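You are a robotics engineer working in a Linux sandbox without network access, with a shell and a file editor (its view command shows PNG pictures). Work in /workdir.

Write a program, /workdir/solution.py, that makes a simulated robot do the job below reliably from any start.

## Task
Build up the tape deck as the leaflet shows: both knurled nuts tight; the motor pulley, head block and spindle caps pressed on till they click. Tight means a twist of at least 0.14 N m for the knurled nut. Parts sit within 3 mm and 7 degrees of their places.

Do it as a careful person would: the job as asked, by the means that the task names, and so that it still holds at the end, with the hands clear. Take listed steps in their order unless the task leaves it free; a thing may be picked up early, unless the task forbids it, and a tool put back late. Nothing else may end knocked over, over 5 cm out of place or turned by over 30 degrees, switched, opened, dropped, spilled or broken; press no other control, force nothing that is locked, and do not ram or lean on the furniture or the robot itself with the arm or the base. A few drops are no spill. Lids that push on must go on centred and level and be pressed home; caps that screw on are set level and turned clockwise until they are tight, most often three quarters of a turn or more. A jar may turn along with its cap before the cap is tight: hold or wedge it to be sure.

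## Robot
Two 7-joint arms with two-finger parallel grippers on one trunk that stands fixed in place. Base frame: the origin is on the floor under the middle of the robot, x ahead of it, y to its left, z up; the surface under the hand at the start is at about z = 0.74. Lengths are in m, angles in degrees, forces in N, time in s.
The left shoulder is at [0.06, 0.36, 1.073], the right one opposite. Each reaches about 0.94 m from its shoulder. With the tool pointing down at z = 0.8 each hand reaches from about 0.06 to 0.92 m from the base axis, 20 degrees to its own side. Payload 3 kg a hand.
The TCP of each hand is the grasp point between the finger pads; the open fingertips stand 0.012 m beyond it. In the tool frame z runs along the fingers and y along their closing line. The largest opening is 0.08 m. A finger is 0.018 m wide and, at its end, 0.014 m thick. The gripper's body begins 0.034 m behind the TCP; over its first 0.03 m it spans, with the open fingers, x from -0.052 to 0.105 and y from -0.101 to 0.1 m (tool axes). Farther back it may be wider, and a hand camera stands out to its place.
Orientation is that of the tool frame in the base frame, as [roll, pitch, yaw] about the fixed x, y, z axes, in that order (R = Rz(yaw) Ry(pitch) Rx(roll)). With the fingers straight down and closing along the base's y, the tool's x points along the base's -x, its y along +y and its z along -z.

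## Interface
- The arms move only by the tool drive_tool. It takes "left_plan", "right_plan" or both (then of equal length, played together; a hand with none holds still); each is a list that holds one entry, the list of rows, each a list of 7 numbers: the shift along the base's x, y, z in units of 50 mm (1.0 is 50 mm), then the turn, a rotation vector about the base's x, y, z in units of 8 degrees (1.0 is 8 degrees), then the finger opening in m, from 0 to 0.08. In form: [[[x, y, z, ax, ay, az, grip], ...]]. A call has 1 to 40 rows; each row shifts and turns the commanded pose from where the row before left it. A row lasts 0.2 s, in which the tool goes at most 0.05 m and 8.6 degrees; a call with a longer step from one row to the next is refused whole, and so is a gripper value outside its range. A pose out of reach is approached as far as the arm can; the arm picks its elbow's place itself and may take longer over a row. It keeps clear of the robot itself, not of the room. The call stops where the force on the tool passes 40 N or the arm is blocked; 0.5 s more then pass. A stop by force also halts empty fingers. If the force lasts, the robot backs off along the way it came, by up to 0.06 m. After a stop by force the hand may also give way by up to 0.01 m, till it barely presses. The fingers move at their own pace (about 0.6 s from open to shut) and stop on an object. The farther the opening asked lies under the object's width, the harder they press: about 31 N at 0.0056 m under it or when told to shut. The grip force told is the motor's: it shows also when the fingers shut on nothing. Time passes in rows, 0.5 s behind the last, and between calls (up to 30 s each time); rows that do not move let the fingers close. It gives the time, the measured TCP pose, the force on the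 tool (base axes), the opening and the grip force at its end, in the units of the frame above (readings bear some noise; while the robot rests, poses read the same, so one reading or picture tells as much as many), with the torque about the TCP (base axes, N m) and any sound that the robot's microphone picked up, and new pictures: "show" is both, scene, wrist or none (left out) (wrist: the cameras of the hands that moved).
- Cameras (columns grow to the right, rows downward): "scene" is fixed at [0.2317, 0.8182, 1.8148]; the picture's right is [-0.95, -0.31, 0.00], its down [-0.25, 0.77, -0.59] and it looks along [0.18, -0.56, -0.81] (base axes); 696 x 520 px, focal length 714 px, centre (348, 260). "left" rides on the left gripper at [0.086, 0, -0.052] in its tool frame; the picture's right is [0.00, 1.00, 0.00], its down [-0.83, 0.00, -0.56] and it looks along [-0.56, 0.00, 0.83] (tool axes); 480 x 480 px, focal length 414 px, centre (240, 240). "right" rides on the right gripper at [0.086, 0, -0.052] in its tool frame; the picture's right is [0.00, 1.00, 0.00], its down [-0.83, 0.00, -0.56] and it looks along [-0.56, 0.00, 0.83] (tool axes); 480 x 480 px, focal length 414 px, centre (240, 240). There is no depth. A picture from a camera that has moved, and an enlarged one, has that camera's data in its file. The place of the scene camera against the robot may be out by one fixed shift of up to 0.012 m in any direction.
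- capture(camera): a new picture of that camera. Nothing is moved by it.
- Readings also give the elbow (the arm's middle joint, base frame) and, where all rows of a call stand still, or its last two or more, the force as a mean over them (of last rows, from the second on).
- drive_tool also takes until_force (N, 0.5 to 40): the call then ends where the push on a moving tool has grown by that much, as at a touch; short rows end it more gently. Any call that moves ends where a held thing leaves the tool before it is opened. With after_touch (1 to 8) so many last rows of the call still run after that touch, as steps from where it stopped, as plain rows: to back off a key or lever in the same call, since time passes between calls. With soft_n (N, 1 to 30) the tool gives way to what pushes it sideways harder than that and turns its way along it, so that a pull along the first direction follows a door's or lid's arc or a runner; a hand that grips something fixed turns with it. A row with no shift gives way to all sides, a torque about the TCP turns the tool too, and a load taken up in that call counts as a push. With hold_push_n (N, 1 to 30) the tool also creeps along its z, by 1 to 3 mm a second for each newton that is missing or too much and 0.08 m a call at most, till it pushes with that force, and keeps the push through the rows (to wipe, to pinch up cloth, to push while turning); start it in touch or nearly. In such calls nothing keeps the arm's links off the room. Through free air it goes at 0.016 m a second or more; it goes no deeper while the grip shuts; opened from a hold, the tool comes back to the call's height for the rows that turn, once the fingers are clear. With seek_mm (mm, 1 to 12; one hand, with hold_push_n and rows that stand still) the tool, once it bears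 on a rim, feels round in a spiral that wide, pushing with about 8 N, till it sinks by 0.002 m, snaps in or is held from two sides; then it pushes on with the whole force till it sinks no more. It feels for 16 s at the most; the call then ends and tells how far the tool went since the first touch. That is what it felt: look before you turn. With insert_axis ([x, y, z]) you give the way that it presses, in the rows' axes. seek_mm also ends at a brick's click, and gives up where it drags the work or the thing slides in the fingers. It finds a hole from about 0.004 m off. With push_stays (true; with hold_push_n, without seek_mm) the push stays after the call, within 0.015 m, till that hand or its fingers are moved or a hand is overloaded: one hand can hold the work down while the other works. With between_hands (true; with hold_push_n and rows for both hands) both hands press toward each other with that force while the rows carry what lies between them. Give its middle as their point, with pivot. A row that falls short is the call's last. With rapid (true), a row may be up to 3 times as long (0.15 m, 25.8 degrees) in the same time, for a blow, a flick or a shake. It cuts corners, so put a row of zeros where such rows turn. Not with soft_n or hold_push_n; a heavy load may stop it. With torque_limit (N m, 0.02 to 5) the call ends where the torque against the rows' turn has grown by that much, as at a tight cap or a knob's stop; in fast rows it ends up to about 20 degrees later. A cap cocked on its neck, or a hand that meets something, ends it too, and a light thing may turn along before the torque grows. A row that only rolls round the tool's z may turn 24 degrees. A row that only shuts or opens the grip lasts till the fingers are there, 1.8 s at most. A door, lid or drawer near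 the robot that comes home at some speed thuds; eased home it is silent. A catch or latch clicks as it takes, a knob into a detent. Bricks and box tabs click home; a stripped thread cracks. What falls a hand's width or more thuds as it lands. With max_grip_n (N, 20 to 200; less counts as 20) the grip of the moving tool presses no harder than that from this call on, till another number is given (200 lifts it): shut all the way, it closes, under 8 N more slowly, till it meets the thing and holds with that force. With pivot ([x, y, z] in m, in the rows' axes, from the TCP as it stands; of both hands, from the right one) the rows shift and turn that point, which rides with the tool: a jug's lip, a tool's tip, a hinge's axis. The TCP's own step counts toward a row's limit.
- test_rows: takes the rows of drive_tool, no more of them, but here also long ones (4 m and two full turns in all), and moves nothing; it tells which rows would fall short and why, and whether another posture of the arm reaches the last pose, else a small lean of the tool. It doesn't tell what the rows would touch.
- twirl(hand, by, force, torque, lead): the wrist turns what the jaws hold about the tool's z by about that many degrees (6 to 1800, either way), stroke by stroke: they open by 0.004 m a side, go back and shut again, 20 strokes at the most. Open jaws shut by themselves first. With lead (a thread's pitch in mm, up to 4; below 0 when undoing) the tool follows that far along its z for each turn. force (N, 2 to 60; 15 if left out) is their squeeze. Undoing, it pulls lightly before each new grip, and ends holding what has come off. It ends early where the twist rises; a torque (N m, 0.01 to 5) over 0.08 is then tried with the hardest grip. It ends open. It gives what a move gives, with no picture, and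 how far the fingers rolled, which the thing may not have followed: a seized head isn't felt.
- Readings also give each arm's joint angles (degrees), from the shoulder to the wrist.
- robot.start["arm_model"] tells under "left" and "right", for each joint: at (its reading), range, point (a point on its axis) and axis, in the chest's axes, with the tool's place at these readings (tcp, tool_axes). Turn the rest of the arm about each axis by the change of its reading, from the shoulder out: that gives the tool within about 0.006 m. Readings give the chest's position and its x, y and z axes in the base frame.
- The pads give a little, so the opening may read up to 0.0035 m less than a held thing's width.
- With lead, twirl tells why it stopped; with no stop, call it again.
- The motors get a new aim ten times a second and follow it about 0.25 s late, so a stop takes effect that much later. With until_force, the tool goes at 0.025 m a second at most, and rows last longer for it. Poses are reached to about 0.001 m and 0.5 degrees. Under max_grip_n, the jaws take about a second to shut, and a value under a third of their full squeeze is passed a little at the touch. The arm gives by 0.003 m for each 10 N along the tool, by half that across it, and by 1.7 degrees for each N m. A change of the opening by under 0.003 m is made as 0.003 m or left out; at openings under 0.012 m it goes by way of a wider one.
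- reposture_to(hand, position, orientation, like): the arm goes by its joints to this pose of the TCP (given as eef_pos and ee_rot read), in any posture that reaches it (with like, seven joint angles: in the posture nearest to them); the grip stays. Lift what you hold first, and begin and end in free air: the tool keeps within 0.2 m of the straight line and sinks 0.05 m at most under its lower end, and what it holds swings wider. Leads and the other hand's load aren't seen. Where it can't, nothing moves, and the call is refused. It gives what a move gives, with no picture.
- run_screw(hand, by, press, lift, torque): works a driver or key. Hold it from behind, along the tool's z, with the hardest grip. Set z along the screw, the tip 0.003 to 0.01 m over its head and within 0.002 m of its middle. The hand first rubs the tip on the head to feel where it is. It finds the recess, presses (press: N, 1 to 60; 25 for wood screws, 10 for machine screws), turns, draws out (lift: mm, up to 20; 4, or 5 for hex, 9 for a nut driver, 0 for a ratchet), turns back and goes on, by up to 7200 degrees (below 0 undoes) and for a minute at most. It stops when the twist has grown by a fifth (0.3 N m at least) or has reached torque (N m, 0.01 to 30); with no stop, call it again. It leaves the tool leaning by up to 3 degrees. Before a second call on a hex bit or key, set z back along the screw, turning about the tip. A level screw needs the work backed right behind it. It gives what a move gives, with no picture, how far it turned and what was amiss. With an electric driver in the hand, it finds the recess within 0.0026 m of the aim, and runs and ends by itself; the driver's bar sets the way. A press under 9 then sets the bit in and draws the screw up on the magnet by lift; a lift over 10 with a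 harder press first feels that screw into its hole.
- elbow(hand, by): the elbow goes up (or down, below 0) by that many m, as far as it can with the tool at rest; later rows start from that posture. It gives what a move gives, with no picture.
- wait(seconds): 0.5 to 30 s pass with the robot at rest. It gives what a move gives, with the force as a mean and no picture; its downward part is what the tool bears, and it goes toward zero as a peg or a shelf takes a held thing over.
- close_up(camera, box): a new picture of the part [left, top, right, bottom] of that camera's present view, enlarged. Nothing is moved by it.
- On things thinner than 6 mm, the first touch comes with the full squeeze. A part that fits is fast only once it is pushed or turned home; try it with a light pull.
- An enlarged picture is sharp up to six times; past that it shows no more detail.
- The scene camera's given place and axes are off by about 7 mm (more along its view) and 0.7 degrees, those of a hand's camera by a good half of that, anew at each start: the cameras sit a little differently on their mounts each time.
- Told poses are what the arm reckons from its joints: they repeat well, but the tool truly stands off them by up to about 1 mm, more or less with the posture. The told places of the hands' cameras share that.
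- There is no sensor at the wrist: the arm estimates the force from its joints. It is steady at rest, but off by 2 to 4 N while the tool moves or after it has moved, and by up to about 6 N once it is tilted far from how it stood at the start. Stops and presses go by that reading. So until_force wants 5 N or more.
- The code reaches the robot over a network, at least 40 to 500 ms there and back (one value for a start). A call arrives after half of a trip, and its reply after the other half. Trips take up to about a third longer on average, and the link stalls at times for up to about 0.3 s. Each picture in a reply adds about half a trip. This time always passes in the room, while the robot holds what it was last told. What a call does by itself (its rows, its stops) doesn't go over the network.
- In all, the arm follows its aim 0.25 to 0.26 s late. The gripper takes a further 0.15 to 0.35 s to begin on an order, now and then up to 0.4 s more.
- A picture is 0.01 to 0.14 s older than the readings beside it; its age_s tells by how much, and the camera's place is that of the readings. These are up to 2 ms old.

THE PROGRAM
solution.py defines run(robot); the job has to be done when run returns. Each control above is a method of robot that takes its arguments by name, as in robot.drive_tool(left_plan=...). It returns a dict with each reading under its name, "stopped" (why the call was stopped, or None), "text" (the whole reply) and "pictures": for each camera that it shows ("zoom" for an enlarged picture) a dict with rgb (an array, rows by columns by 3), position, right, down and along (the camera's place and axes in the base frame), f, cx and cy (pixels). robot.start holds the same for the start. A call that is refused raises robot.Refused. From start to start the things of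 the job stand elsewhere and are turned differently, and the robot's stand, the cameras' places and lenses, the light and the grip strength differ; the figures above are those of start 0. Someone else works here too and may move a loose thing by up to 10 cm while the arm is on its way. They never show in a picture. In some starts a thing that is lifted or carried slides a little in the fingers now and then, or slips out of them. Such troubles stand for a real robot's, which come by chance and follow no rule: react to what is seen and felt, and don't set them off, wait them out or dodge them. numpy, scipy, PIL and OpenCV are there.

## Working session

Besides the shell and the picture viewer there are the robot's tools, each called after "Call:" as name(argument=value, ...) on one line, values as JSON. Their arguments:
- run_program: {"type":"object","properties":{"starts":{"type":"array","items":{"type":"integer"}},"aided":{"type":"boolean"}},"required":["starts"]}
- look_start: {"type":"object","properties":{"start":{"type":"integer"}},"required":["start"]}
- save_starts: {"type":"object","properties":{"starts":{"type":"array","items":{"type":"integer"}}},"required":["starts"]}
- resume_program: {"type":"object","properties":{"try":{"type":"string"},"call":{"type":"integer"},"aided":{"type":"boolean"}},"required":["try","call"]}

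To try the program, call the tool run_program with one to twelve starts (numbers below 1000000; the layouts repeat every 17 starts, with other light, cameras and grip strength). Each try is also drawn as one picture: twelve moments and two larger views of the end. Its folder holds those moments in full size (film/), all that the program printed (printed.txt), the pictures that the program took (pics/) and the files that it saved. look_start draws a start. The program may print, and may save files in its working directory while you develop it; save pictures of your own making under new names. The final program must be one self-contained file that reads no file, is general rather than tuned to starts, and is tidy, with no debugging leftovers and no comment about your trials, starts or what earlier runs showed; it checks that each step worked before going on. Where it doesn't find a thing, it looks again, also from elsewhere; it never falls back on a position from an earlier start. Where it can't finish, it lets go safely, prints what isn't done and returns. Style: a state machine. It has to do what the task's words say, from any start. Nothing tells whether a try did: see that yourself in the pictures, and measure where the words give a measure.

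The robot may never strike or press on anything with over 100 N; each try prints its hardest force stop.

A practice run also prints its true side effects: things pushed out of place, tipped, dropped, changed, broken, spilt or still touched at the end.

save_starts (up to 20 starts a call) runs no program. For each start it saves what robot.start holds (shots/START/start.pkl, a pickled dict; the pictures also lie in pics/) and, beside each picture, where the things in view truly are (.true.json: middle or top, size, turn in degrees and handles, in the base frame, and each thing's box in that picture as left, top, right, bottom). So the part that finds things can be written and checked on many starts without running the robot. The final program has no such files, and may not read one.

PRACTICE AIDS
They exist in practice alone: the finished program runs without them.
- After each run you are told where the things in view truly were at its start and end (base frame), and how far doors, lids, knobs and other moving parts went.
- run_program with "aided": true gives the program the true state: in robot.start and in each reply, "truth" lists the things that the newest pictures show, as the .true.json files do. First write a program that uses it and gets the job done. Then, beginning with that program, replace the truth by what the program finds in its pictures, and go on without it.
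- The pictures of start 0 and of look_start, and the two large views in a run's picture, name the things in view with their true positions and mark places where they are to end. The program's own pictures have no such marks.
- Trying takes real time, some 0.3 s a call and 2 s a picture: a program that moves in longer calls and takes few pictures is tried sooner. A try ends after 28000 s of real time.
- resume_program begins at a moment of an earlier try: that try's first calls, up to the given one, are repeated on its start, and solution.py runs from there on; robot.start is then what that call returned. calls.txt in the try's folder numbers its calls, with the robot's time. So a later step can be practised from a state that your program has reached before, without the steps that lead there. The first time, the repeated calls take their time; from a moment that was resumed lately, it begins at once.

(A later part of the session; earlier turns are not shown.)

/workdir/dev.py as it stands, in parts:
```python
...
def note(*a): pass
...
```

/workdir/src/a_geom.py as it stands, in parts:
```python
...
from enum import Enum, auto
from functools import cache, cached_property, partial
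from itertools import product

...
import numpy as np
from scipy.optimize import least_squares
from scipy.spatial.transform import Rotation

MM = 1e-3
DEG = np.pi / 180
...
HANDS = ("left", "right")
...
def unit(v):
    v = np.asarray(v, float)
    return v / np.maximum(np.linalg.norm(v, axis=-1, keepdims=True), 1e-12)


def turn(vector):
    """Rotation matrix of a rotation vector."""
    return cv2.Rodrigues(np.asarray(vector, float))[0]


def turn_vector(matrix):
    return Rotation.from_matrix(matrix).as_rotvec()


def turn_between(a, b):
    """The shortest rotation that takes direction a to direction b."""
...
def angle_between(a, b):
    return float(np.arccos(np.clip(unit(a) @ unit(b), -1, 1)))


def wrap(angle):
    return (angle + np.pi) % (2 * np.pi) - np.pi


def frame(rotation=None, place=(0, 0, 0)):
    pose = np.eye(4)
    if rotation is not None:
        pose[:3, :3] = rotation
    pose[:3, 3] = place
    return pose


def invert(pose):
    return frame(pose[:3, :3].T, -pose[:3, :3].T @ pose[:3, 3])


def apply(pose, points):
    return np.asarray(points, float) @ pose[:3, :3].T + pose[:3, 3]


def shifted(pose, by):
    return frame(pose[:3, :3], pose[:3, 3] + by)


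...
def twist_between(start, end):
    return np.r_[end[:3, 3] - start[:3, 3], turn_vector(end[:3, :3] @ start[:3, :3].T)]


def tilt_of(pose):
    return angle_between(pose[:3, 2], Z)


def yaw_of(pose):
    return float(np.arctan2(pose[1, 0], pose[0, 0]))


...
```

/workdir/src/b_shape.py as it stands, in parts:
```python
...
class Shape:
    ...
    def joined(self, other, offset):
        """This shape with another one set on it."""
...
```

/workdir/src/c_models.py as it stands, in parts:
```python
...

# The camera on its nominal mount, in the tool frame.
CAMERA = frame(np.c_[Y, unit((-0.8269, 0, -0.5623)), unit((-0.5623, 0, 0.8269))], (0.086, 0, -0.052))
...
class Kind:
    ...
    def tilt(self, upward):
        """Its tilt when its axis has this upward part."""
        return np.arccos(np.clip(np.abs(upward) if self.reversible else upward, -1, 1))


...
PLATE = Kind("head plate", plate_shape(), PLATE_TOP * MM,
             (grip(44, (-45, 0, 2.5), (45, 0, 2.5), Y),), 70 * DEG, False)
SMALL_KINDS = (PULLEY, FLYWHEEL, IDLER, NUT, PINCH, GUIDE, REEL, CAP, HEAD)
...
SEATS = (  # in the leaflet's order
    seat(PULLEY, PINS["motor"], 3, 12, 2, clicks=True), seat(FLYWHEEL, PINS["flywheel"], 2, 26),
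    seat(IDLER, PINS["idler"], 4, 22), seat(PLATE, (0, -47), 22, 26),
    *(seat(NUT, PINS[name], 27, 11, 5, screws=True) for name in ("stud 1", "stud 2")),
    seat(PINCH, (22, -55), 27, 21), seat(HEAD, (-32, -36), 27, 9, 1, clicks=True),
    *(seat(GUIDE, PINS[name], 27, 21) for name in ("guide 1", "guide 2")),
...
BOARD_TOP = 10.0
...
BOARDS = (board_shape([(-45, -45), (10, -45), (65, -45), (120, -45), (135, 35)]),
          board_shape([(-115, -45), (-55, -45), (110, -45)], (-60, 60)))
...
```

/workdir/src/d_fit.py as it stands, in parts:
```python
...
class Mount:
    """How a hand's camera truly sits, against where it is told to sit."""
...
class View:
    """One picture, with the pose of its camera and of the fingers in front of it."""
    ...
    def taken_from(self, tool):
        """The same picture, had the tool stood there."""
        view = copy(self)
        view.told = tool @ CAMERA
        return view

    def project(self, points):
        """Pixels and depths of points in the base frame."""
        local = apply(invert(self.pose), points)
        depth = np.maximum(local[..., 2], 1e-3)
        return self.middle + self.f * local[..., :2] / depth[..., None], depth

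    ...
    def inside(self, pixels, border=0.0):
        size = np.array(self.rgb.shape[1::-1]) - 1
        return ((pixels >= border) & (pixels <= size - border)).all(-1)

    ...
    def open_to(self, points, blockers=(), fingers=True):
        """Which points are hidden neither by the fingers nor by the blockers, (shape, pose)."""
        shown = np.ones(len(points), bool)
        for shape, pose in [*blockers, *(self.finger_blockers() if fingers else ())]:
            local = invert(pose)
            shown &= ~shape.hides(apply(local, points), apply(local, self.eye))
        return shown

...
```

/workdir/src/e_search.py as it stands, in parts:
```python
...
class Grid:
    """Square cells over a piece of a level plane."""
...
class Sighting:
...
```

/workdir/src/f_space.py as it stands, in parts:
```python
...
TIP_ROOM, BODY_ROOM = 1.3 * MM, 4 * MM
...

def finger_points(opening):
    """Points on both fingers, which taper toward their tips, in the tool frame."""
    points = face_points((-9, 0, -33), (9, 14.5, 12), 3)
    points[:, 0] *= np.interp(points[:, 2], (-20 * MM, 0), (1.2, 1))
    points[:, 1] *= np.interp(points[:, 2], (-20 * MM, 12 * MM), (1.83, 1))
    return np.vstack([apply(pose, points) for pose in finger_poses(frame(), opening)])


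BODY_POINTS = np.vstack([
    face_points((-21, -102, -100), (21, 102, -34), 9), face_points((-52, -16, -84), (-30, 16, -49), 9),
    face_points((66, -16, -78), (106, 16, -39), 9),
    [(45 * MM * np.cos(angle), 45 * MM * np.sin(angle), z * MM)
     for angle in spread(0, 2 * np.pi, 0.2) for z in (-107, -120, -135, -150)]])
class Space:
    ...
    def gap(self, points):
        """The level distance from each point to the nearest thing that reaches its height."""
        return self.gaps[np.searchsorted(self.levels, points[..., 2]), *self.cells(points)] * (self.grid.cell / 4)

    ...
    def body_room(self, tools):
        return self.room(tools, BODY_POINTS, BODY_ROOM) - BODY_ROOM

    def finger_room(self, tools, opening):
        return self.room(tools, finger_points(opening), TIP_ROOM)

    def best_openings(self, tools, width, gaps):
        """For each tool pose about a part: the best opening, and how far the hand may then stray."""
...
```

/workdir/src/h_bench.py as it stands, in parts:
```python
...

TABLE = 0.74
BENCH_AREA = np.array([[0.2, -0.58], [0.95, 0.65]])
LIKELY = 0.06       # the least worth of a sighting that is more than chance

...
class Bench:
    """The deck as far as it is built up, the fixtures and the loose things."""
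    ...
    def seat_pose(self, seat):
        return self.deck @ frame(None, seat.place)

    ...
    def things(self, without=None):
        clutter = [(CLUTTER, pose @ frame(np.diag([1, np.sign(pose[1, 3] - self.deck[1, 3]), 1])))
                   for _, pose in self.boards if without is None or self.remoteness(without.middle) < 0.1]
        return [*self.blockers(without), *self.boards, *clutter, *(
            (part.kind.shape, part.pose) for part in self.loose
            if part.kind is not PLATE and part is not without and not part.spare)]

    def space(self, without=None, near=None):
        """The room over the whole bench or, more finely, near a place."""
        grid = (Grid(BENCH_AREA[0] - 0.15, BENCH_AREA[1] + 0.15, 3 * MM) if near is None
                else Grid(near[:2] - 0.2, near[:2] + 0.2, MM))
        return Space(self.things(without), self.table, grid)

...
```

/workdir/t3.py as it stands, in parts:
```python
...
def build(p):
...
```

```bash
cd /workdir
cat > src/g_arm.py <<'E'
# ---------------------------------------------------------------- the arms

DOWN = np.diag([-1.0, 1.0, -1.0])
OPEN = 0.08
TRAVEL_PACE, NEAR_PACE, TOUCH_PACE = 40 * MM, 15 * MM, 2.5 * MM    # for each row
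TOUCH_FORCE = 7
TRAVEL_HEIGHTS = TABLE + np.array([0.13, 0.17, 0.22, 0.29, 0.37])


class Setback(Exception):
    """A step did not work out as planned."""


class Surprise(Setback):
    """Something is not where it was thought to be."""


def tool_rotation(yaw, lean=0.0):
    """Fingers down, turned by yaw; a positive lean lifts the camera."""
    return turn(yaw * Z) @ turn(lean * Y) @ DOWN


def split_rotation(rotation):
    """A tool rotation as a level rotation vector that tips it, and its yaw before that."""
    tip = turn_between(-Z, rotation[:, 2])
    return turn_vector(tip), yaw_of(tip.T @ rotation @ DOWN)


def raised(pose, height):
    return shifted(pose, max(height - pose[2, 3], 0) * Z)


def leg(start, end, pace, extra_turns=0):
    """Poses, one a row, on the straight way from start to end, easing in and out."""
    (tip0, yaw0), (tip1, yaw1) = split_rotation(start[:3, :3]), split_rotation(end[:3, :3])
    swing = wrap(yaw1 - yaw0) + 2 * np.pi * extra_turns
    shift = end[:3, 3] - start[:3, 3]
    angle = np.hypot(swing, np.linalg.norm(tip1 - tip0))
    count = int(np.ceil(max(np.linalg.norm(shift) / pace, angle / (7 * DEG)) - 1e-6))
    steps = np.ones(count) if count < 3 else np.r_[0.5, np.ones(count - 1), 0.5]
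    return [frame(turn(tip0 + s * (tip1 - tip0)) @ tool_rotation(yaw0 + s * swing),
                  start[:3, 3] + s * shift) for s in np.cumsum(steps) / max(steps.sum(), 1)]


class Kinematics:
    """An arm's joints, from the model that the robot gives."""

    def __init__(self, model, chest):
        self.zero = np.radians(model["at"])
        self.low, self.high = np.radians(model["range"]).T + np.outer((1, -1), (6, 5, 6, 1, 6, 6, 8)) * DEG
        self.low[3] = 34 * DEG      # the arm is nearly stretched
        self.axes, self.points = unit(model["axis"]), np.array(model["point"]) + chest
        self.skews = np.array([np.cross(np.eye(3), axis) for axis in self.axes])
        self.tool = frame(Rotation.from_matrix(np.array(model["tool_axes"]).T).as_matrix(),
                          np.array(model["tcp"]) + chest)
        self.shoulder = self.points[0]
        self._postures = {}

    def forward(self, angles):
        """The tool's pose, and the axis and a point of every joint."""
        change = (angles - self.zero)[:, None, None]
        turns = np.eye(3) + np.sin(change) * self.skews + (1 - np.cos(change)) * self.skews @ self.skews
        rotation, place = np.eye(3), np.zeros(3)
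        axes, points = np.zeros((7, 3)), np.zeros((7, 3))
        for i in range(7):
            axes[i], points[i] = rotation @ self.axes[i], rotation @ self.points[i] + place
            rotation = rotation @ turns[i]
            place = points[i] - rotation @ self.points[i]
        return frame(rotation, place) @ self.tool, axes, points

    def solve(self, goal, angles, rounds=25):
        """Joint angles near the given ones for this pose, within their ranges, or None."""
        for attempt in range(rounds):
            pose, axes, points = self.forward(angles)
            miss = np.r_[goal[:3, 3] - pose[:3, 3],
                         0.2 * cv2.Rodrigues(goal[:3, :3] @ pose[:3, :3].T)[0].ravel()]
            if attempt and np.linalg.norm(miss) < 1.5 * MM:
                return angles if ((angles > self.low) & (angles < self.high)).all() else None
            jacobian = np.r_[np.cross(axes, pose[:3, 3] - points).T, 0.2 * axes.T]
            inverse = jacobian.T @ np.linalg.inv(jacobian @ jacobian.T + 2e-4 * np.eye(6))
            rest = np.zeros(7)
            rest[2] = -0.2 * angles[2] * (attempt < rounds // 3)
            step = inverse @ (miss - jacobian @ rest) + rest
            angles = angles + step * min(1, 0.5 / max(np.abs(step).max(), 1e-9))
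        return None

    def posture(self, goal):
        """Joint angles for about this pose with the elbow up, or None."""
        key = (*np.rint(goal[:3, 3] / (8 * MM)), *np.rint(goal[:3, :3].ravel() * 20))
        if key not in self._postures:
            offset, home = goal[:3, 3] - self.shoulder, self.tool[:3, 3] - self.shoulder
            swing = wrap(np.arctan2(offset[1], offset[0]) - np.arctan2(home[1], home[0]))
            roll = split_rotation(goal[:3, :3])[1] - split_rotation(self.tool[:3, :3])[1] - swing
            middle = (self.low[6] + self.high[6]) / 2
            angles = self.zero.copy()
            angles[0] += swing * self.axes[0, 2]
            angles[6] = middle + wrap(angles[6] + roll * self.axes[6, 2] - middle)
            near_enough = np.linalg.norm(offset - 0.1 * goal[:3, 2]) < 0.86
            self._postures[key] = self.solve(goal, angles) if near_enough else None
        return self._postures[key]

    def follow(self, poses, angles):
        """Joint angles along these poses, or None where the arm would fall short."""
        trail = []
        for pose in poses:
            angles = self.solve(pose, angles, rounds=9)
            if angles is None:
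                return None
            trail.append(angles)
        return trail

    def clear(self, angles, space):
        """Whether the wrist and the forearm keep off the things."""
        points = self.forward(angles)[2]
        middles = np.array([points[6], points[5], 0.75 * points[5] + 0.25 * points[3]])
        return space.gap(middles - 55 * MM * Z).min() > 55 * MM

    def strain(self, tool, space):
        """0 where the arm gets down to this pose easily, 1 and more near its limits, else infinite."""
        postures = [self.posture(pose) for pose in (tool, raised(tool, TRAVEL_HEIGHTS[0] + 0.03))]
        if any(angles is None for angles in postures) or not self.clear(postures[0], space):
            return np.inf
        spare = np.minimum(postures - self.low, self.high - postures).min(0)
        return float((np.maximum(1 - spare / (25 * DEG), 0) ** 2).sum())


class Arm:
    """One arm with its hand camera. aim is the pose that it was last told to hold."""

    def __init__(self, robot, hand):
        self.robot, self.hand, self.reply = robot, hand, robot.start
        self.joints = Kinematics(robot.start["arm_model"][hand], np.array(robot.start["chest position"]))
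        self.side = 1 if hand == "left" else -1
        self.mount = Mount()
        self.lens = View(robot.start["pictures"][hand], self.mount, OPEN)
        self.aim, self.grip = self.measured, OPEN
        self.load = None        # the width of what the fingers hold
        self.clicked = False

    def read(self, name):
        return self.reply[f"{self.hand}_{name}"]

    @property
    def measured(self):
        return frame(Rotation.from_euler("xyz", self.read("ee_rot"), degrees=True).as_matrix(),
                     self.read("eef_pos"))

    @property
    def opening(self):
        return self.read("grip_width")

    def distance(self, place):
        return np.linalg.norm((place - self.joints.shoulder)[:2])

    def heading(self, place):
        x, y, _ = place - self.joints.shoulder
        return np.arctan2(y, x)

    # Moving

    def plan(self, poses):
        twists = (twist_between(start, end) for start, end in zip([self.aim, *poses], poses))
        return {f"{self.hand}_plan": [[[*map(float, np.r_[twist[:3] / 0.05, twist[3:] / (8 * DEG)]),
                                        float(self.grip)] for twist in twists]]}

    def take_in(self, reply):
        self.reply = reply
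        self.clicked |= any(word in str(reply.get("heard")) for word in ("snap", "click"))
        if reply["stopped"] or reply.get("heard"): note("  reply", self.hand, str(reply["stopped"])[:150], reply.get("heard"), self.measured[:3, 3] * 1e3, self.opening)  #D
        if self.load is not None and self.opening < self.load - 3 * MM:
            self.load, self.aim = None, self.measured
            raise Surprise("the part has slipped out of the fingers")
        return reply["stopped"]

    def drive(self, poses, **options):
        """Plays one row for each pose. Tells why the robot stopped early, if it did."""
        for first in range(0, len(poses), 40):
            rows = poses[first:first + 40]
            stopped = self.take_in(self.robot.drive_tool(**self.plan(rows), **options))
            self.aim = self.measured if stopped or "hold_push_n" in options else rows[-1]
            if stopped:
                return stopped
        return None

    def move(self, poses):
        stopped = self.drive(poses)
        miss = twist_between(self.aim, self.measured)
        if stopped or np.linalg.norm(miss[:3]) > 8 * MM or np.linalg.norm(miss[3:]) > 4 * DEG:
            self.aim = self.measured
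            raise Surprise(f"the {self.hand} arm did not get through: {stopped or 'out of reach'}")

    def go(self, goal, pace=NEAR_PACE):
        self.move(leg(self.aim, goal, pace))

    def lift(self, height):
        """Straight up, the first bit slowly."""
        free = shifted(self.aim, np.clip(height - self.aim[2, 3], 0, 20 * MM) * Z)
        self.move(leg(self.aim, free, 6 * MM) + leg(free, raised(free, height), 30 * MM))

    def feel_down(self, height, pace=TOUCH_PACE):
        """Straight down to that height or to a touch. Tells how far above the height it ended."""
        start = self.aim
        if self.drive(leg(start, shifted(start, (height - start[2, 3]) * Z), pace), until_force=TOUCH_FORCE):
            self.aim = shifted(start, (self.measured[2, 3] - start[2, 3]) * Z)
        return self.measured[2, 3] - height

    def settle(self, goal):
        """To a near pose, as closely as the arm can."""
        for _ in range(4):
            self.go(goal)
            self.look()
            miss = twist_between(self.aim, goal)
            note("  settle", miss[:3] * 1e3, miss[3:] / DEG)  #D
            if np.linalg.norm(miss[:2]) < 0.5 * MM and np.linalg.norm(miss[3:]) < 0.5 * DEG:
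                return

    def set_fingers(self, opening):
        self.grip, self.load = opening, None
        self.drive([self.aim])

    def ways_to(self, goal, space, load):
        """Ways to a pose that keep off the things: up, across and down; the low and short ones first."""
        near = np.linalg.norm((goal - self.aim)[:2, 3]) < 40 * MM
        halfway = (self.heading(self.aim[:3, 3]) + self.heading(goal[:3, 3])) / 2
        tips = np.vstack([finger_points(self.opening)[::4], load])
        for detour, height in product((False, True), [0] * int(near) + list(TRAVEL_HEIGHTS)):
            start, end = raised(self.aim, height), raised(goal, height)
            via = frame(tool_rotation(halfway), self.joints.shoulder + 0.5 * turn(halfway * Z) @ X)
            via[2, 3] = max(start[2, 3], end[2, 3])
            for turns in product((0, 1, -1), repeat=1 + detour):
                corners = [start, via, end] if detour else [start, end]
                across = [pose for a, b, extra in zip(corners, corners[1:], turns)
                          for pose in leg(a, b, TRAVEL_PACE, extra)]
                lowered = [shifted(pose, -14 * MM * Z) for pose in [start, *across]]
                if min(space.body_room(lowered).min(), space.room(lowered, tips, 0).min()) > 8 * MM:
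                    yield leg(self.aim, start, 25 * MM) + across + leg(end, goal, 25 * MM)

    def travel(self, goal, space, load=np.zeros((0, 3))):
        """Moves to a pose above the things. load holds points of what is carried, in the tool frame."""
        angles = np.radians(self.read("joint angles"))
        for foreseen in (True, False):
            for way in islice(self.ways_to(goal, space, load), None if foreseen else 8):
                trail = self.joints.follow(way, angles)
                if foreseen if trail is None else not all(self.joints.clear(a, space) for a in trail[::2]):
                    continue
                if not way or self.can_play(way):
                    return self.move(way)
        raise Setback(f"the {self.hand} arm finds no way")

    def can_play(self, way):
        rows = way[::-1][::len(way) // 40 + 1][::-1]
        try:
            return not self.robot.test_rows(**self.plan(rows)).get(f"{self.hand} hand would fall short")
        except self.robot.Refused:
            return False

    # Looking

    def view(self, picture):
        """The camera's pose tells the tool's more finely than the readings do."""
        view = View(picture, self.mount, self.opening)
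        self.aim = view.tool
        return view

    def close_up(self, box):
        return self.robot.close_up(camera=self.hand, box=[int(v) for v in box])["pictures"]["zoom"]

    def look(self):
        return self.view(self.robot.capture(camera=self.hand)["pictures"][self.hand])

    def look_at(self, place, radius):
        """An enlarged picture of what is within that radius of a place."""
        pixel, depth = self.lens.taken_from(self.aim).project(place)
        size = self.lens.rgb.shape[0]
        half = int(np.clip(radius * self.lens.f / depth, size / 12, size / 2))
        middle = np.clip(np.rint(pixel), half, size - half)
        return self.view(self.close_up((*(middle - half), *(middle + half))))

    def look_sharply(self):
        """The whole view at twice the sharpness, put together from four enlarged pictures."""
        whole = self.robot.capture(camera=self.hand)["pictures"][self.hand]
        size = whole["rgb"].shape[0]
        half, rgb = size // 2, np.zeros((2 * size, 2 * size, 3), np.uint8)
        for left, top in product((0, half), repeat=2):
            tile = cv2.resize(self.close_up((left, top, left + half, top + half))["rgb"], (size, size))
            rgb[2 * top:2 * top + size, 2 * left:2 * left + size] = match_tones(
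                tile, whole["rgb"][top:top + half, left:left + half])
        return self.view({**whole, "rgb": rgb, **{key: 2 * whole[key] for key in ("f", "cx", "cy")}})


def match_tones(tile, reference):
    """The tile with the exposure of the reference picture."""
    ours, theirs = (cv2.resize(image, (60, 60), interpolation=cv2.INTER_AREA).astype(float)
                    for image in (tile, reference))
    usable = (np.maximum(ours, theirs) < 235) & (ours > 20)
    gain = np.median(theirs[usable] / ours[usable]) if usable.sum() > 50 else 1.0
    return np.clip(tile * gain, 0, 255).astype(np.uint8)
E
cat > src/i_plan.py <<'E'
# ---------------------------------------------------------------- planning how to hold things

LEANS = np.arange(-35, 56, 5) * DEG
RELEASE_LEANS = np.arange(-35, 56, 2.5) * DEG
RELEASE_UPS = np.c_[np.sin(RELEASE_LEANS), 0 * RELEASE_LEANS, -np.cos(RELEASE_LEANS)]   # in the tool frame
HAND_BOTTOM = np.minimum((finger_points(0) @ RELEASE_UPS.T).min(0) - TIP_ROOM - 0.3 * MM,
                         (BODY_POINTS @ RELEASE_UPS.T).min(0) - BODY_ROOM - 1 * MM)
PAD_SPOTS = np.array(list(product((0, -3, 3), (0,), (2, 5, 8)))) * MM
LEAST_LEEWAY = 0.7 * MM
ASKEW = 12 * DEG    # a part that sits more askew in the fingers is set down and taken anew


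@dataclass(eq=False)
class Hold:
    """A pose of the hand about a part of that width, with the opening to come or to leave by."""
    tool: np.ndarray
    width: float
    opening: float
    value: float
    arm: Arm = None


def safety(leeway):
    return 0.45 * np.minimum(leeway, 4 * MM) / MM + 0.05 * np.minimum(leeway, 8 * MM) / MM


def progress(kind, tilt):
    """How near a part is to standing upright, once it is let go at this tilt."""
    return np.interp(tilt, (0, 0.7 * kind.topple, kind.topple, 90 * DEG, 115 * DEG, 140 * DEG, np.pi),
                     (6, 4.4, 2, 2.8, 2, 0.4, 0.6))


def release_values(kind, rotation, places):
    """For a part held so, at each release lean: its progress, unless the hand would touch down first."""
    bottom = (kind.points @ rotation.T @ RELEASE_UPS.T).min(0) + places @ RELEASE_UPS.T
    return np.where(bottom < HAND_BOTTOM, progress(kind, kind.tilt(RELEASE_UPS @ rotation[:, 2])), -np.inf)


def facing(kind, pose, up):
    """Of the two poses that a reversible part has, the one whose top is up."""
    if kind.reversible and pose[:3, 2] @ up < 0:
        return pose @ frame(turn(np.pi * X), kind.height * Z)
    return pose


def closing_lines(part, grip):
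    """The nearly level directions in which the fingers can shut on a grip."""
    rotation = part.pose[:3, :3]
    if grip.across is not None:
        lines = [rotation @ grip.across]
    elif abs(rotation[2, 2]) > np.cos(8 * DEG):
        lines = [rotation @ turn(angle * Z) @ X for angle in np.arange(0, 180, 15) * DEG]
    else:
        lines = [unit(np.cross(rotation[:, 2], Z))]
    return [sign * line for line in lines for sign in (1, -1) if abs(line[2]) < np.sin(14 * DEG)]


def places_in_hand(kind, grip, rotation):
    """Where the part's origin may lie in the tool frame when it is turned so, and how well it is held."""
    line, points = grip.line @ rotation.T, kind.points @ rotation.T
    places = (PAD_SPOTS - line[1::max(3, len(line) // 9), None]).reshape(-1, 3)
    places = places[np.unique(np.rint(places / (1.5 * MM)), axis=0, return_index=True)[1]]
    x, _, z = np.moveaxis(line + places[:, None], -1, 0)
    on_pad = (np.abs(x) < 7.5 * MM) & (z > -5 * MM) & (z < 9.5 * MM)
    length = on_pad.sum(1)
    off_middle = np.abs((x * on_pad).sum(1)) / np.maximum(length, 1)
    off_balance = np.abs((rotation @ kind.middle + places)[:, 0])
    x, y, z = np.moveaxis(points + places[:, None], -1, 0)
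    snags = ((np.abs(y) > grip.width / 2 + 0.6 * MM) & (np.abs(x) < 10.5 * MM) & (z < 13.2 * MM)
             | (np.abs(x) < 25 * MM) & (z < -29 * MM)).any(1)
    good = (length >= 5) & ~snags
    return places[good], (0.16 * np.minimum(length, 10) - (0.08 * off_middle + 0.015 * off_balance) / MM)[good]


def find_grasps(part, space, in_line):
    """Holds that the hand has room for: either in line with the part's axis, or at any lean."""
    kind, grasps = part.kind, []
    pose = facing(kind, part.pose, Z)
    bottom = apply(pose, kind.points)[:, 2].min()
    for grip in kind.grips:
        for line in closing_lines(part, grip):
            yaw = np.arctan2(-line[0], line[1])
            roll = turn_between(turn(yaw * Z) @ Y, line)
            axis = (roll @ turn(yaw * Z)).T @ pose[:3, 2]
            for lean in [np.arctan2(axis[0], axis[2])] if in_line else LEANS:
                if abs(lean) > LEANS[-1] or in_line and abs(axis[1]) > 0.1:
                    continue
                rotation = roll @ tool_rotation(yaw, lean)
                in_hand = rotation.T @ pose[:3, :3]
                places, values = places_in_hand(kind, grip, in_hand)
                values = values + release_values(kind, in_hand, places).max(1) - 0.3 * abs(lean)
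                points = pose[:3, 3] - places @ rotation.T
                tips = points[:, 2] + (finger_points(grip.width) @ rotation[2]).min() - bottom
                usable = np.isfinite(values) & (tips > 0)
                if not usable.any():
                    continue
                tools = np.array([frame(rotation, point) for point in points[usable]])
                openings, leeway = space.best_openings(tools, grip.width, np.array([7, 5, 3.5, 2]) * MM)
                values = (values + 0.15 * np.minimum(tips, 4 * MM) / MM)[usable] + safety(leeway)
                grasps += [Hold(tools[i], grip.width, openings[i], values[i])
                           for i in np.argsort(-values)[:3] if leeway[i] > LEAST_LEEWAY]
    return grasps


def best_reachable(holds, arms, space, count=1):
    """The best of the holds, each with an arm that reaches it, its strain counted in."""
    chosen = []
    for hold in sorted(holds, key=lambda hold: -hold.value):
        if len(chosen) >= count and hold.value <= chosen[count - 1].value:
            break
        options = (replace(hold, arm=arm, value=hold.value - 1.5 * arm.joints.strain(hold.tool, space))
                   for arm in arms)
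        chosen = sorted([*chosen, *(option for option in options if np.isfinite(option.value))],
                        key=lambda hold: -hold.value)
    return chosen[:count]


class Planner:
    """Plans the holds for one part on its way to one seat."""

    def __init__(self, bench, arms, part, seat, failed):
        self.bench, self.arms, self.part, self.seat, self.failed = bench, arms, part, seat, failed
        self.space = bench.space(without=part)
        self.seat_space = bench.space(without=part, near=bench.seat_pose(seat)[:3, 3])

    def shun_failed(self, holds):
        for hold, tool in product(holds, self.failed):
            if np.abs(hold.tool[:3, :3] - tool[:3, :3]).max() < 0.3 and np.linalg.norm(
                    hold.tool[:3, 3] - tool[:3, 3]) < 25 * MM:
                hold.value -= 1.5
        return holds

    def in_hand(self, tool):
        return facing(self.part.kind, invert(tool) @ self.part.pose, -Z)

    def pick(self):
        """A hold with which the part can go straight to its seat, else one to set it down better."""
        near = self.bench.space(without=self.part, near=self.part.middle)
        grasps = self.shun_failed(find_grasps(self.part, near, in_line=True))
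        direct = []
        for arm in self.arms:
            for grasp in best_reachable(grasps, [arm], self.space, 10):
                fit = self.fit(arm, self.in_hand(grasp.tool), grasp.width)
                if fit:
                    direct.append(replace(grasp, value=grasp.value + fit.value))
        if direct:
            return max(direct, key=lambda grasp: grasp.value)
        grasps += self.shun_failed(find_grasps(self.part, near, in_line=False))
        options = []
        for arm in self.arms:
            for grasp in best_reachable(grasps, [arm], self.space, 4):
                rest = self.rest(arm, self.in_hand(grasp.tool), grasp.width)
                if rest:
                    options.append(replace(grasp, value=grasp.value + 0.5 * rest.value))
        if not options:
            raise Setback(f"no hand can take the {self.part.kind.name} where it lies")
        return max(options, key=lambda grasp: grasp.value)

    def fit(self, arm, held, width):
        """The hold that puts a part, held so, on the seat; or None."""
        if angle_between(held[:3, 2], -Z) > ASKEW:
            return None
        spins = np.arange(0, 360, 10 if self.seat.kind.round else 360) * DEG
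        tools = [self.bench.seat_pose(self.seat) @ frame(turn(spin * Z)) @ invert(held) for spin in spins]
        openings, leeway = self.seat_space.best_openings(tools, width, np.array([5, 3.5, 2]) * MM)
        holds = [Hold(tool, width, opening, safety(room) - 0.1 * abs(wrap(
            split_rotation(tool[:3, :3])[1] - arm.heading(tool[:3, 3]))))
            for tool, opening, room in zip(tools, openings, leeway) if room > LEAST_LEEWAY]
        return next(iter(best_reachable(self.shun_failed(holds), [arm], self.space)), None)

    @cached_property
    def spots(self):
        """Free level places between and on the boards, and how well each suits the next pick."""
        bench, radius = self.bench, self.part.kind.radius
        corners = np.vstack([apply(pose, np.array(list(product((-135, 135), (-65, 65), (0,)))) * MM)
                             for _, pose in bench.boards])[:, :2]
        points = Grid(corners.min(0), corners.max(0), 15 * MM).points(0).reshape(-1, 3)
        points = points[Delaunay(corners).find_simplex(points[:, :2]) >= 0]
        points[:, 2] = self.space.height(points)
        around = [self.space.height(points + (radius + 14 * MM) * turn(angle * Z) @ X)
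                  for angle in np.arange(8) * np.pi / 4]
        room = self.space.gap(points + 2 * MM * Z) - radius
        seat = bench.seat_pose(self.seat)[:3, 3]
        awkward = np.min([np.maximum(np.abs(np.linalg.norm((points - arm.joints.shoulder)[:, :2], axis=1)
                                            - 0.54) - 0.14, 0) + max(arm.distance(seat) - 0.74, 0) * 2
                          for arm in self.arms], 0)
        values = (np.minimum(room, 35 * MM) / (25 * MM) - awkward / (30 * MM)
                  - np.linalg.norm(points - self.part.middle, axis=1))
        good = ((np.abs(around - points[:, 2]) < MM).all(0) & (room > 14 * MM)
                & (points[:, 2] < bench.table + (BOARD_TOP + 1) * MM))
        best = np.flatnonzero(good)[np.argsort(-values[good])[:70]]
        return points[best], values[best]

    def rest(self, arm, held, width):
        """The hold that sets a part, held so, down on a free place as upright as can be; or None."""
        kind, (spots, spot_values), holds = self.part.kind, self.spots, []
        gains = release_values(kind, held[:3, :3], held[None, :3, 3])[0]
        opening = min(width + 12 * MM, OPEN)
        for i, yaw in product(np.argsort(-gains)[:3], np.arange(0, 360, 30) * DEG):
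            if not np.isfinite(gains[i]) or not len(spots):
                break
            rotation = tool_rotation(yaw, RELEASE_LEANS[i])
            offset = rotation @ apply(held, kind.middle)
            offset[2] = (apply(held, kind.points) @ rotation[2]).min()
            tools = np.array([frame(rotation, spot - offset) for spot in spots])
            leeway = np.minimum(self.space.body_room(tools), self.space.finger_room(tools, opening))
            holds += [Hold(tool, width, opening, gains[i] + value + min(room, 15 * MM) / (15 * MM))
                      for tool, value, room in zip(tools, spot_values, leeway) if room > 5 * MM]
        return next(iter(best_reachable(self.shun_failed(holds), [arm], self.space)), None)

    def lookouts(self, arm, place, count):
        """Tool poses from which the camera sees a place from different sides."""
        heading, blockers = arm.heading(place), self.bench.blockers(without=self.part)
        above = arm.joints.shoulder + np.clip(arm.distance(place), 0.37, 0.73) * turn(heading * Z) @ X
        above[2] = max(place[2] + 0.13, TRAVEL_HEIGHTS[0] + 0.01)
        around = place + 12 * MM * np.array([Z, X, Y, -X, -Y])
        tools = []
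        for yaw in heading + np.arange(-150, 151, 30) * DEG:
            for tool in (frame(tool_rotation(yaw), above + rise * Z) for rise in (0, 0.04, 0.08)):
                view = arm.lens.taken_from(tool)
                if (view.inside(view.project(around)[0], 30).all() and view.open_to(around, blockers).all()
                        and self.space.body_room([shifted(tool, -15 * MM * Z)])[0] > 12 * MM
                        and arm.joints.strain(tool, self.space) < 1.2):
                    tools.append(tool)
                    break
        chosen = []
        while tools and len(chosen) < count:
            apart = [min((angle_between(tool[:3, 0], other[:3, 0]) for other in chosen), default=0) for tool in tools]
            effort = [angle_between(tool[:3, 0], (chosen or [arm.aim])[-1][:3, 0]) for tool in tools]
            chosen.append(tools.pop(int(np.argmax(np.minimum(apart, 90 * DEG) - 0.3 * np.array(effort)))))
        return chosen
E
python - <<'E'
def sub(path,old,new,count=1):
    s=open(path).read(); assert old in s,(path,old); open(path,'w').write(s.replace(old,new,count))
sub('src/a_geom.py','from itertools import product','from itertools import islice, product')
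sub('src/a_geom.py','from scipy.optimize import least_squares\n','from scipy.spatial import Delaunay\n')
sub('src/h_bench.py','TABLE = 0.74\n','')
sub('src/c_models.py','# The camera on its','TABLE = 0.74\n\n# The camera on its')
sub('src/f_space.py','def finger_points','@lru_cache(64)\ndef finger_points')
sub('src/a_geom.py','cached_property, partial','cached_property, lru_cache, partial')
E
cat > t26.py <<'E'
from dev import *
class R: pass
def setup(L):
    b=pickle.load(open(f'data/bench{L}.pkl','rb')); B=Bench(); B.deck=b['deck']; B.leaflet=b['leaflet']; B.boards=list(zip(BOARDS,b['boards']))
    K={k.name:k for k in (*SMALL_KINDS,PLATE)}
    B.loose=[Sighting(K[n],p,spare=s) for n,p,s in b['loose']]
    r=R(); r.start=pickle.load(open(f'shots/{L}/start.pkl','rb')); return B,[Arm(r,h) for h in HANDS]
def snap(p):
    if tilt_of(facing(p.kind,p.pose,Z))<7*DEG: p.pose=facing(p.kind,p.pose,Z); p.pose=frame(turn_between(p.pose[:3,2],Z)@p.pose[:3,:3],p.pose[:3,3])
def lean(t): return int(round(np.arcsin(t[2,0])/DEG))
if __name__=='__main__':
  for L in map(int,sys.argv[1:]):
    B,arms=setup(L); out=[]; t0=time.time()
    for seat in SEATS:
        part=[p for p in B.loose if p.kind is seat.kind and not p.spare][0]; txt=seat.kind.name[:3]
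        for k in range(5):
            snap(part); P=Planner(B,arms,part,seat,[])
            try: g=P.pick()
            except Setback as e: txt+='!!!NOPICK'; break
            held=P.in_hand(g.tool); f=P.fit(g.arm,held,g.width)
            lee=B.space(without=part,near=part.middle).best_openings([g.tool],g.width,[(g.opening-g.width)/2])[1][0]
            if f:
                l2=P.seat_space.best_openings([f.tool],f.width,[(f.opening-f.width)/2])[1][0]
                txt+=' %s%s/%.0f/%.0f'%(g.arm.hand[0].upper(),'' if abs(lean(g.tool))<3 else lean(g.tool),lee*1e3,l2*1e3)+('w%d'%(g.width*1e3) if g.width!=part.kind.grips[0].width else ''); break
            r=P.rest(g.arm,held,g.width); new=r.tool@held; t=part.kind.tilt(new[2,2])
            txt+=' [%d %s%d/%.0f>%d t%d]'%(part.tilt/DEG,g.arm.hand[0].upper(),lean(g.tool),lee*1e3,lean(r.tool),t/DEG)
            ax=new[:3,2]; goal=Z if t<part.kind.topple else (unit(ax*(1,1,0)) if t<125*DEG else -Z)
            Rn=turn_between(ax,goal)@new[:3,:3]; low=apply(new,part.kind.points)[:,2].min(); mid=apply(new,part.kind.middle)
            part.pose=frame(Rn,mid-Rn@part.kind.middle); part.pose[2,3]+=low-apply(part.pose,part.kind.points)[:,2].min()
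        B.loose.remove(part); B.assembly=B.assembly.joined(seat.kind.shape,seat.place); out.append(txt)
    print(L,', '.join(out),'t%d'%(time.time()-t0),flush=True)
E
export OMP_NUM_THREADS=1 OPENBLAS_NUM_THREADS=1; (python t26.py 0 1 2 3 4 5 6 7 8 > a.txt 2>&1 & python t26.py 9 10 11 12 13 14 15 16 > b.txt 2>&1; wait); cat a.txt b.txt
```

```text
0 mot [86 R-10/4>52 t23] R/7/5w15, fly L/7/5, idl L/7/5, hea!!!NOPICK, knu L9/7/5, knu L/7/5, pin L/7/5, hea L/7/5w21, gui R/7/5, gui R/7/5, ree R/7/5, ree L/7/5, spi R/7/5, spi [90 L-5/7>55 t30] L/7/5 t15
1 mot [86 R-15/4>48 t23] R/7/5w15, fly L/7/5, idl L/7/5, hea!!!NOPICK, knu R/7/5, knu [92 R-20/4>50 t22] L/7/5, pin L/7/5, hea [25 L0/1>-25 t0] L/7/5, gui L/7/5, gui [89 L-20/7>52 t18] R/7/5, ree R/7/5, ree R/7/5, spi R/7/5, spi R/7/5 t24
2 mot [86 R-15/7>48 t23] L/7/5w15, fly R/7/5, idl L/7/5, hea!!!NOPICK, knu!!!NOPICK, knu!!!NOPICK, pin L/7/5, hea L/7/4, gui R/7/5, gui R/7/5, ree L/7/5, ree R/7/5, spi R/7/5, spi R/7/5 t11
3 mot [87 R-20/4>52 t14] R/7/5w15, fly R/7/5, idl R/7/5, hea!!!NOPICK, knu R/7/5, knu L/7/5, pin L/7/5, hea [91 L0/3>-2 t88] [90 L-25/7>52 t12] L/7/5w21, gui R/7/5, gui [89 R-15/4>55 t19] R/7/5, ree L/7/5, ree R/7/5, spi R/7/5, spi!!!NOPICK t15
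4 mot [86 L0/7>-5 t90] [90 R-30/6>40 t20] L/7/5w15, fly L20/7/5, idl L/7/5, hea!!!NOPICK, knu [179 L0/6>52 t127]!!!NOPICK, knu L/7/5, pin L/7/5, hea R/7/5w21, gui R/7/5, gui [89 R-10/3>55 t24] L/7/5, ree L/7/5, ree L/7/5, spi R/7/5, spi [141 R35/7>-12 t93] [90 R-10/7>52 t27] L/7/5 t20
5 mot [86 R-25/7>52 t8] R/7/5w15, fly R/7/5, idl L/7/5, hea!!!NOPICK, knu R/7/5, knu L/7/5, pin L/7/5, hea L/7/5w21, gui R/7/5, gui R/7/5, ree R/7/5, ree R/7/5, spi R/7/5, spi R/7/5 t11
6 mot [86 R0/4>-5 t90] [90 L-10/7>55 t25] L/7/5w15, fly L/7/5, idl L/7/5, hea!!!NOPICK, knu L/7/5, knu R/7/5, pin L/7/5, hea L/7/4, gui R/7/5, gui R/7/5, ree R/7/5, ree L/7/5, spi R/7/5, spi R/7/5 t12
7 mot [86 L0/4>-2 t89] [90 R-10/7>55 t24] L/7/5w15, fly L-19/7/5, idl L/7/5, hea!!!NOPICK, knu L/7/5, knu L/7/5, pin L/7/5, hea R/7/5, gui R/7/5, gui R/7/5, ree R/7/5, ree R/7/5, spi R/7/5, spi R/7/5 t12
8 mot [132 R-30/7>12 t90] [90 R-10/7>55 t25] R/7/5w15, fly L/7/5, idl [34 R50/7>55 t29] R/7/5, hea!!!NOPICK, knu L/7/5, knu L9/7/5, pin L/7/5, hea L/7/5w21, gui L/7/5, gui R/7/5, ree R/7/5, ree R/7/5, spi R/7/5, spi R/7/5 t14
9 mot [86 R-10/7>52 t23] L/7/5w15, fly R/7/5, idl R/7/5, hea!!!NOPICK, knu L/7/5, knu L/7/5, pin [89 L-10/7>52 t27] L/7/5, hea [88 L-5/7>-2 t90] [90 L-20/7>55 t14] L/7/4, gui [0 R0/7>0 t0] L/7/5, gui L/7/5, ree L/7/5, ree L/7/5, spi L/7/5, spi [90 R-5/7>55 t30] R/7/5 t23
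10 mot [89 R-20/3>42 t26] R/7/5w15, fly L/7/5, idl [30 L25/1>42 t13]!!!NOPICK, hea!!!NOPICK, knu R/7/5, knu R/7/5, pin R/7/5, hea L/7/4, gui L/7/5, gui L/7/5, ree L/7/5, ree R22/7/5, spi [88 R0/7>0 t88] [90 L-10/7>52 t27] R/7/5, spi [87 L-10/7>52 t24] L/7/5 t19
11 mot [86 R0/7>2 t89] [90 R0/7>0 t90] [90 R0/7>0 t90] [90 R0/7>0 t90] [90 R0/7>0 t90], fly L20/7/5, idl L/7/5, hea!!!NOPICK, knu R/7/5, knu R/7/5, pin L/7/5, hea [92 L45/4>-25 t22] L/7/4, gui R/7/5, gui R/7/5, ree R/7/5, ree R/7/5, spi L/7/5, spi R/7/5 t21
12 mot [86 R-25/6>52 t8] L/7/5w15, fly R20/7/5, idl!!!NOPICK, hea!!!NOPICK, knu L/7/5, knu [87 L0/7>-2 t90] [90 L-20/7>52 t17] L/7/5, pin L/7/5, hea L26/5/5w21, gui R/7/5, gui L/7/5, ree R/7/5, ree L/7/5, spi [91 L-5/7>55 t31] R/7/5, spi [87 R5/7>2 t89] [90 L-10/7>52 t27] L/7/5 t18
13 mot [86 L-20/5>52 t13] L/7/5w15, fly L/7/5, idl L/7/5, hea!!!NOPICK, knu L/7/5, knu L/7/5, pin L/7/5, hea L/7/5w21, gui L/7/5, gui [89 L-20/7>55 t14] L/7/5, ree L/7/5, ree L/7/5, spi [0 R0/7>0 t0] L/7/5, spi R/7/5 t17
14 mot [86 R0/5>2 t88] [90 R0/7>0 t90] [90 R0/7>0 t90] [90 R0/7>0 t90] [90 R0/7>0 t90], fly L/7/5, idl [30 R55/7>55 t30] L/7/5, hea!!!NOPICK, knu R/7/5, knu R/7/5, pin L/7/5, hea L/7/5, gui R/7/5, gui R/7/5, ree R/7/5, ree L/7/5, spi L/7/5, spi L/7/5 t22
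15 mot [86 R0/7>-5 t90] [90 R-10/7>55 t25] R/7/5w15, fly R/7/5, idl R/7/5, hea!!!NOPICK, knu R/7/5, knu R/7/5, pin!!!NOPICK, hea L/7/5w21, gui R/7/5, gui L/7/5, ree L/7/5, ree R/7/5, spi R/7/5, spi R/7/5 t10
16 mot [86 R-15/4>52 t18] L/7/5w15, fly L/7/5, idl [31 R50/7>55 t26]!!!NOPICK, hea!!!NOPICK, knu L/7/5, knu R/7/5, pin R/7/5, hea [26 R29/5>52 t0] L/7/5w21, gui R/7/5, gui [89 L-20/7>55 t14] L/7/5, ree L/7/5, ree R22/7/5, spi R/7/5, spi [91 R-10/7>52 t28] R/7/5 t17
```

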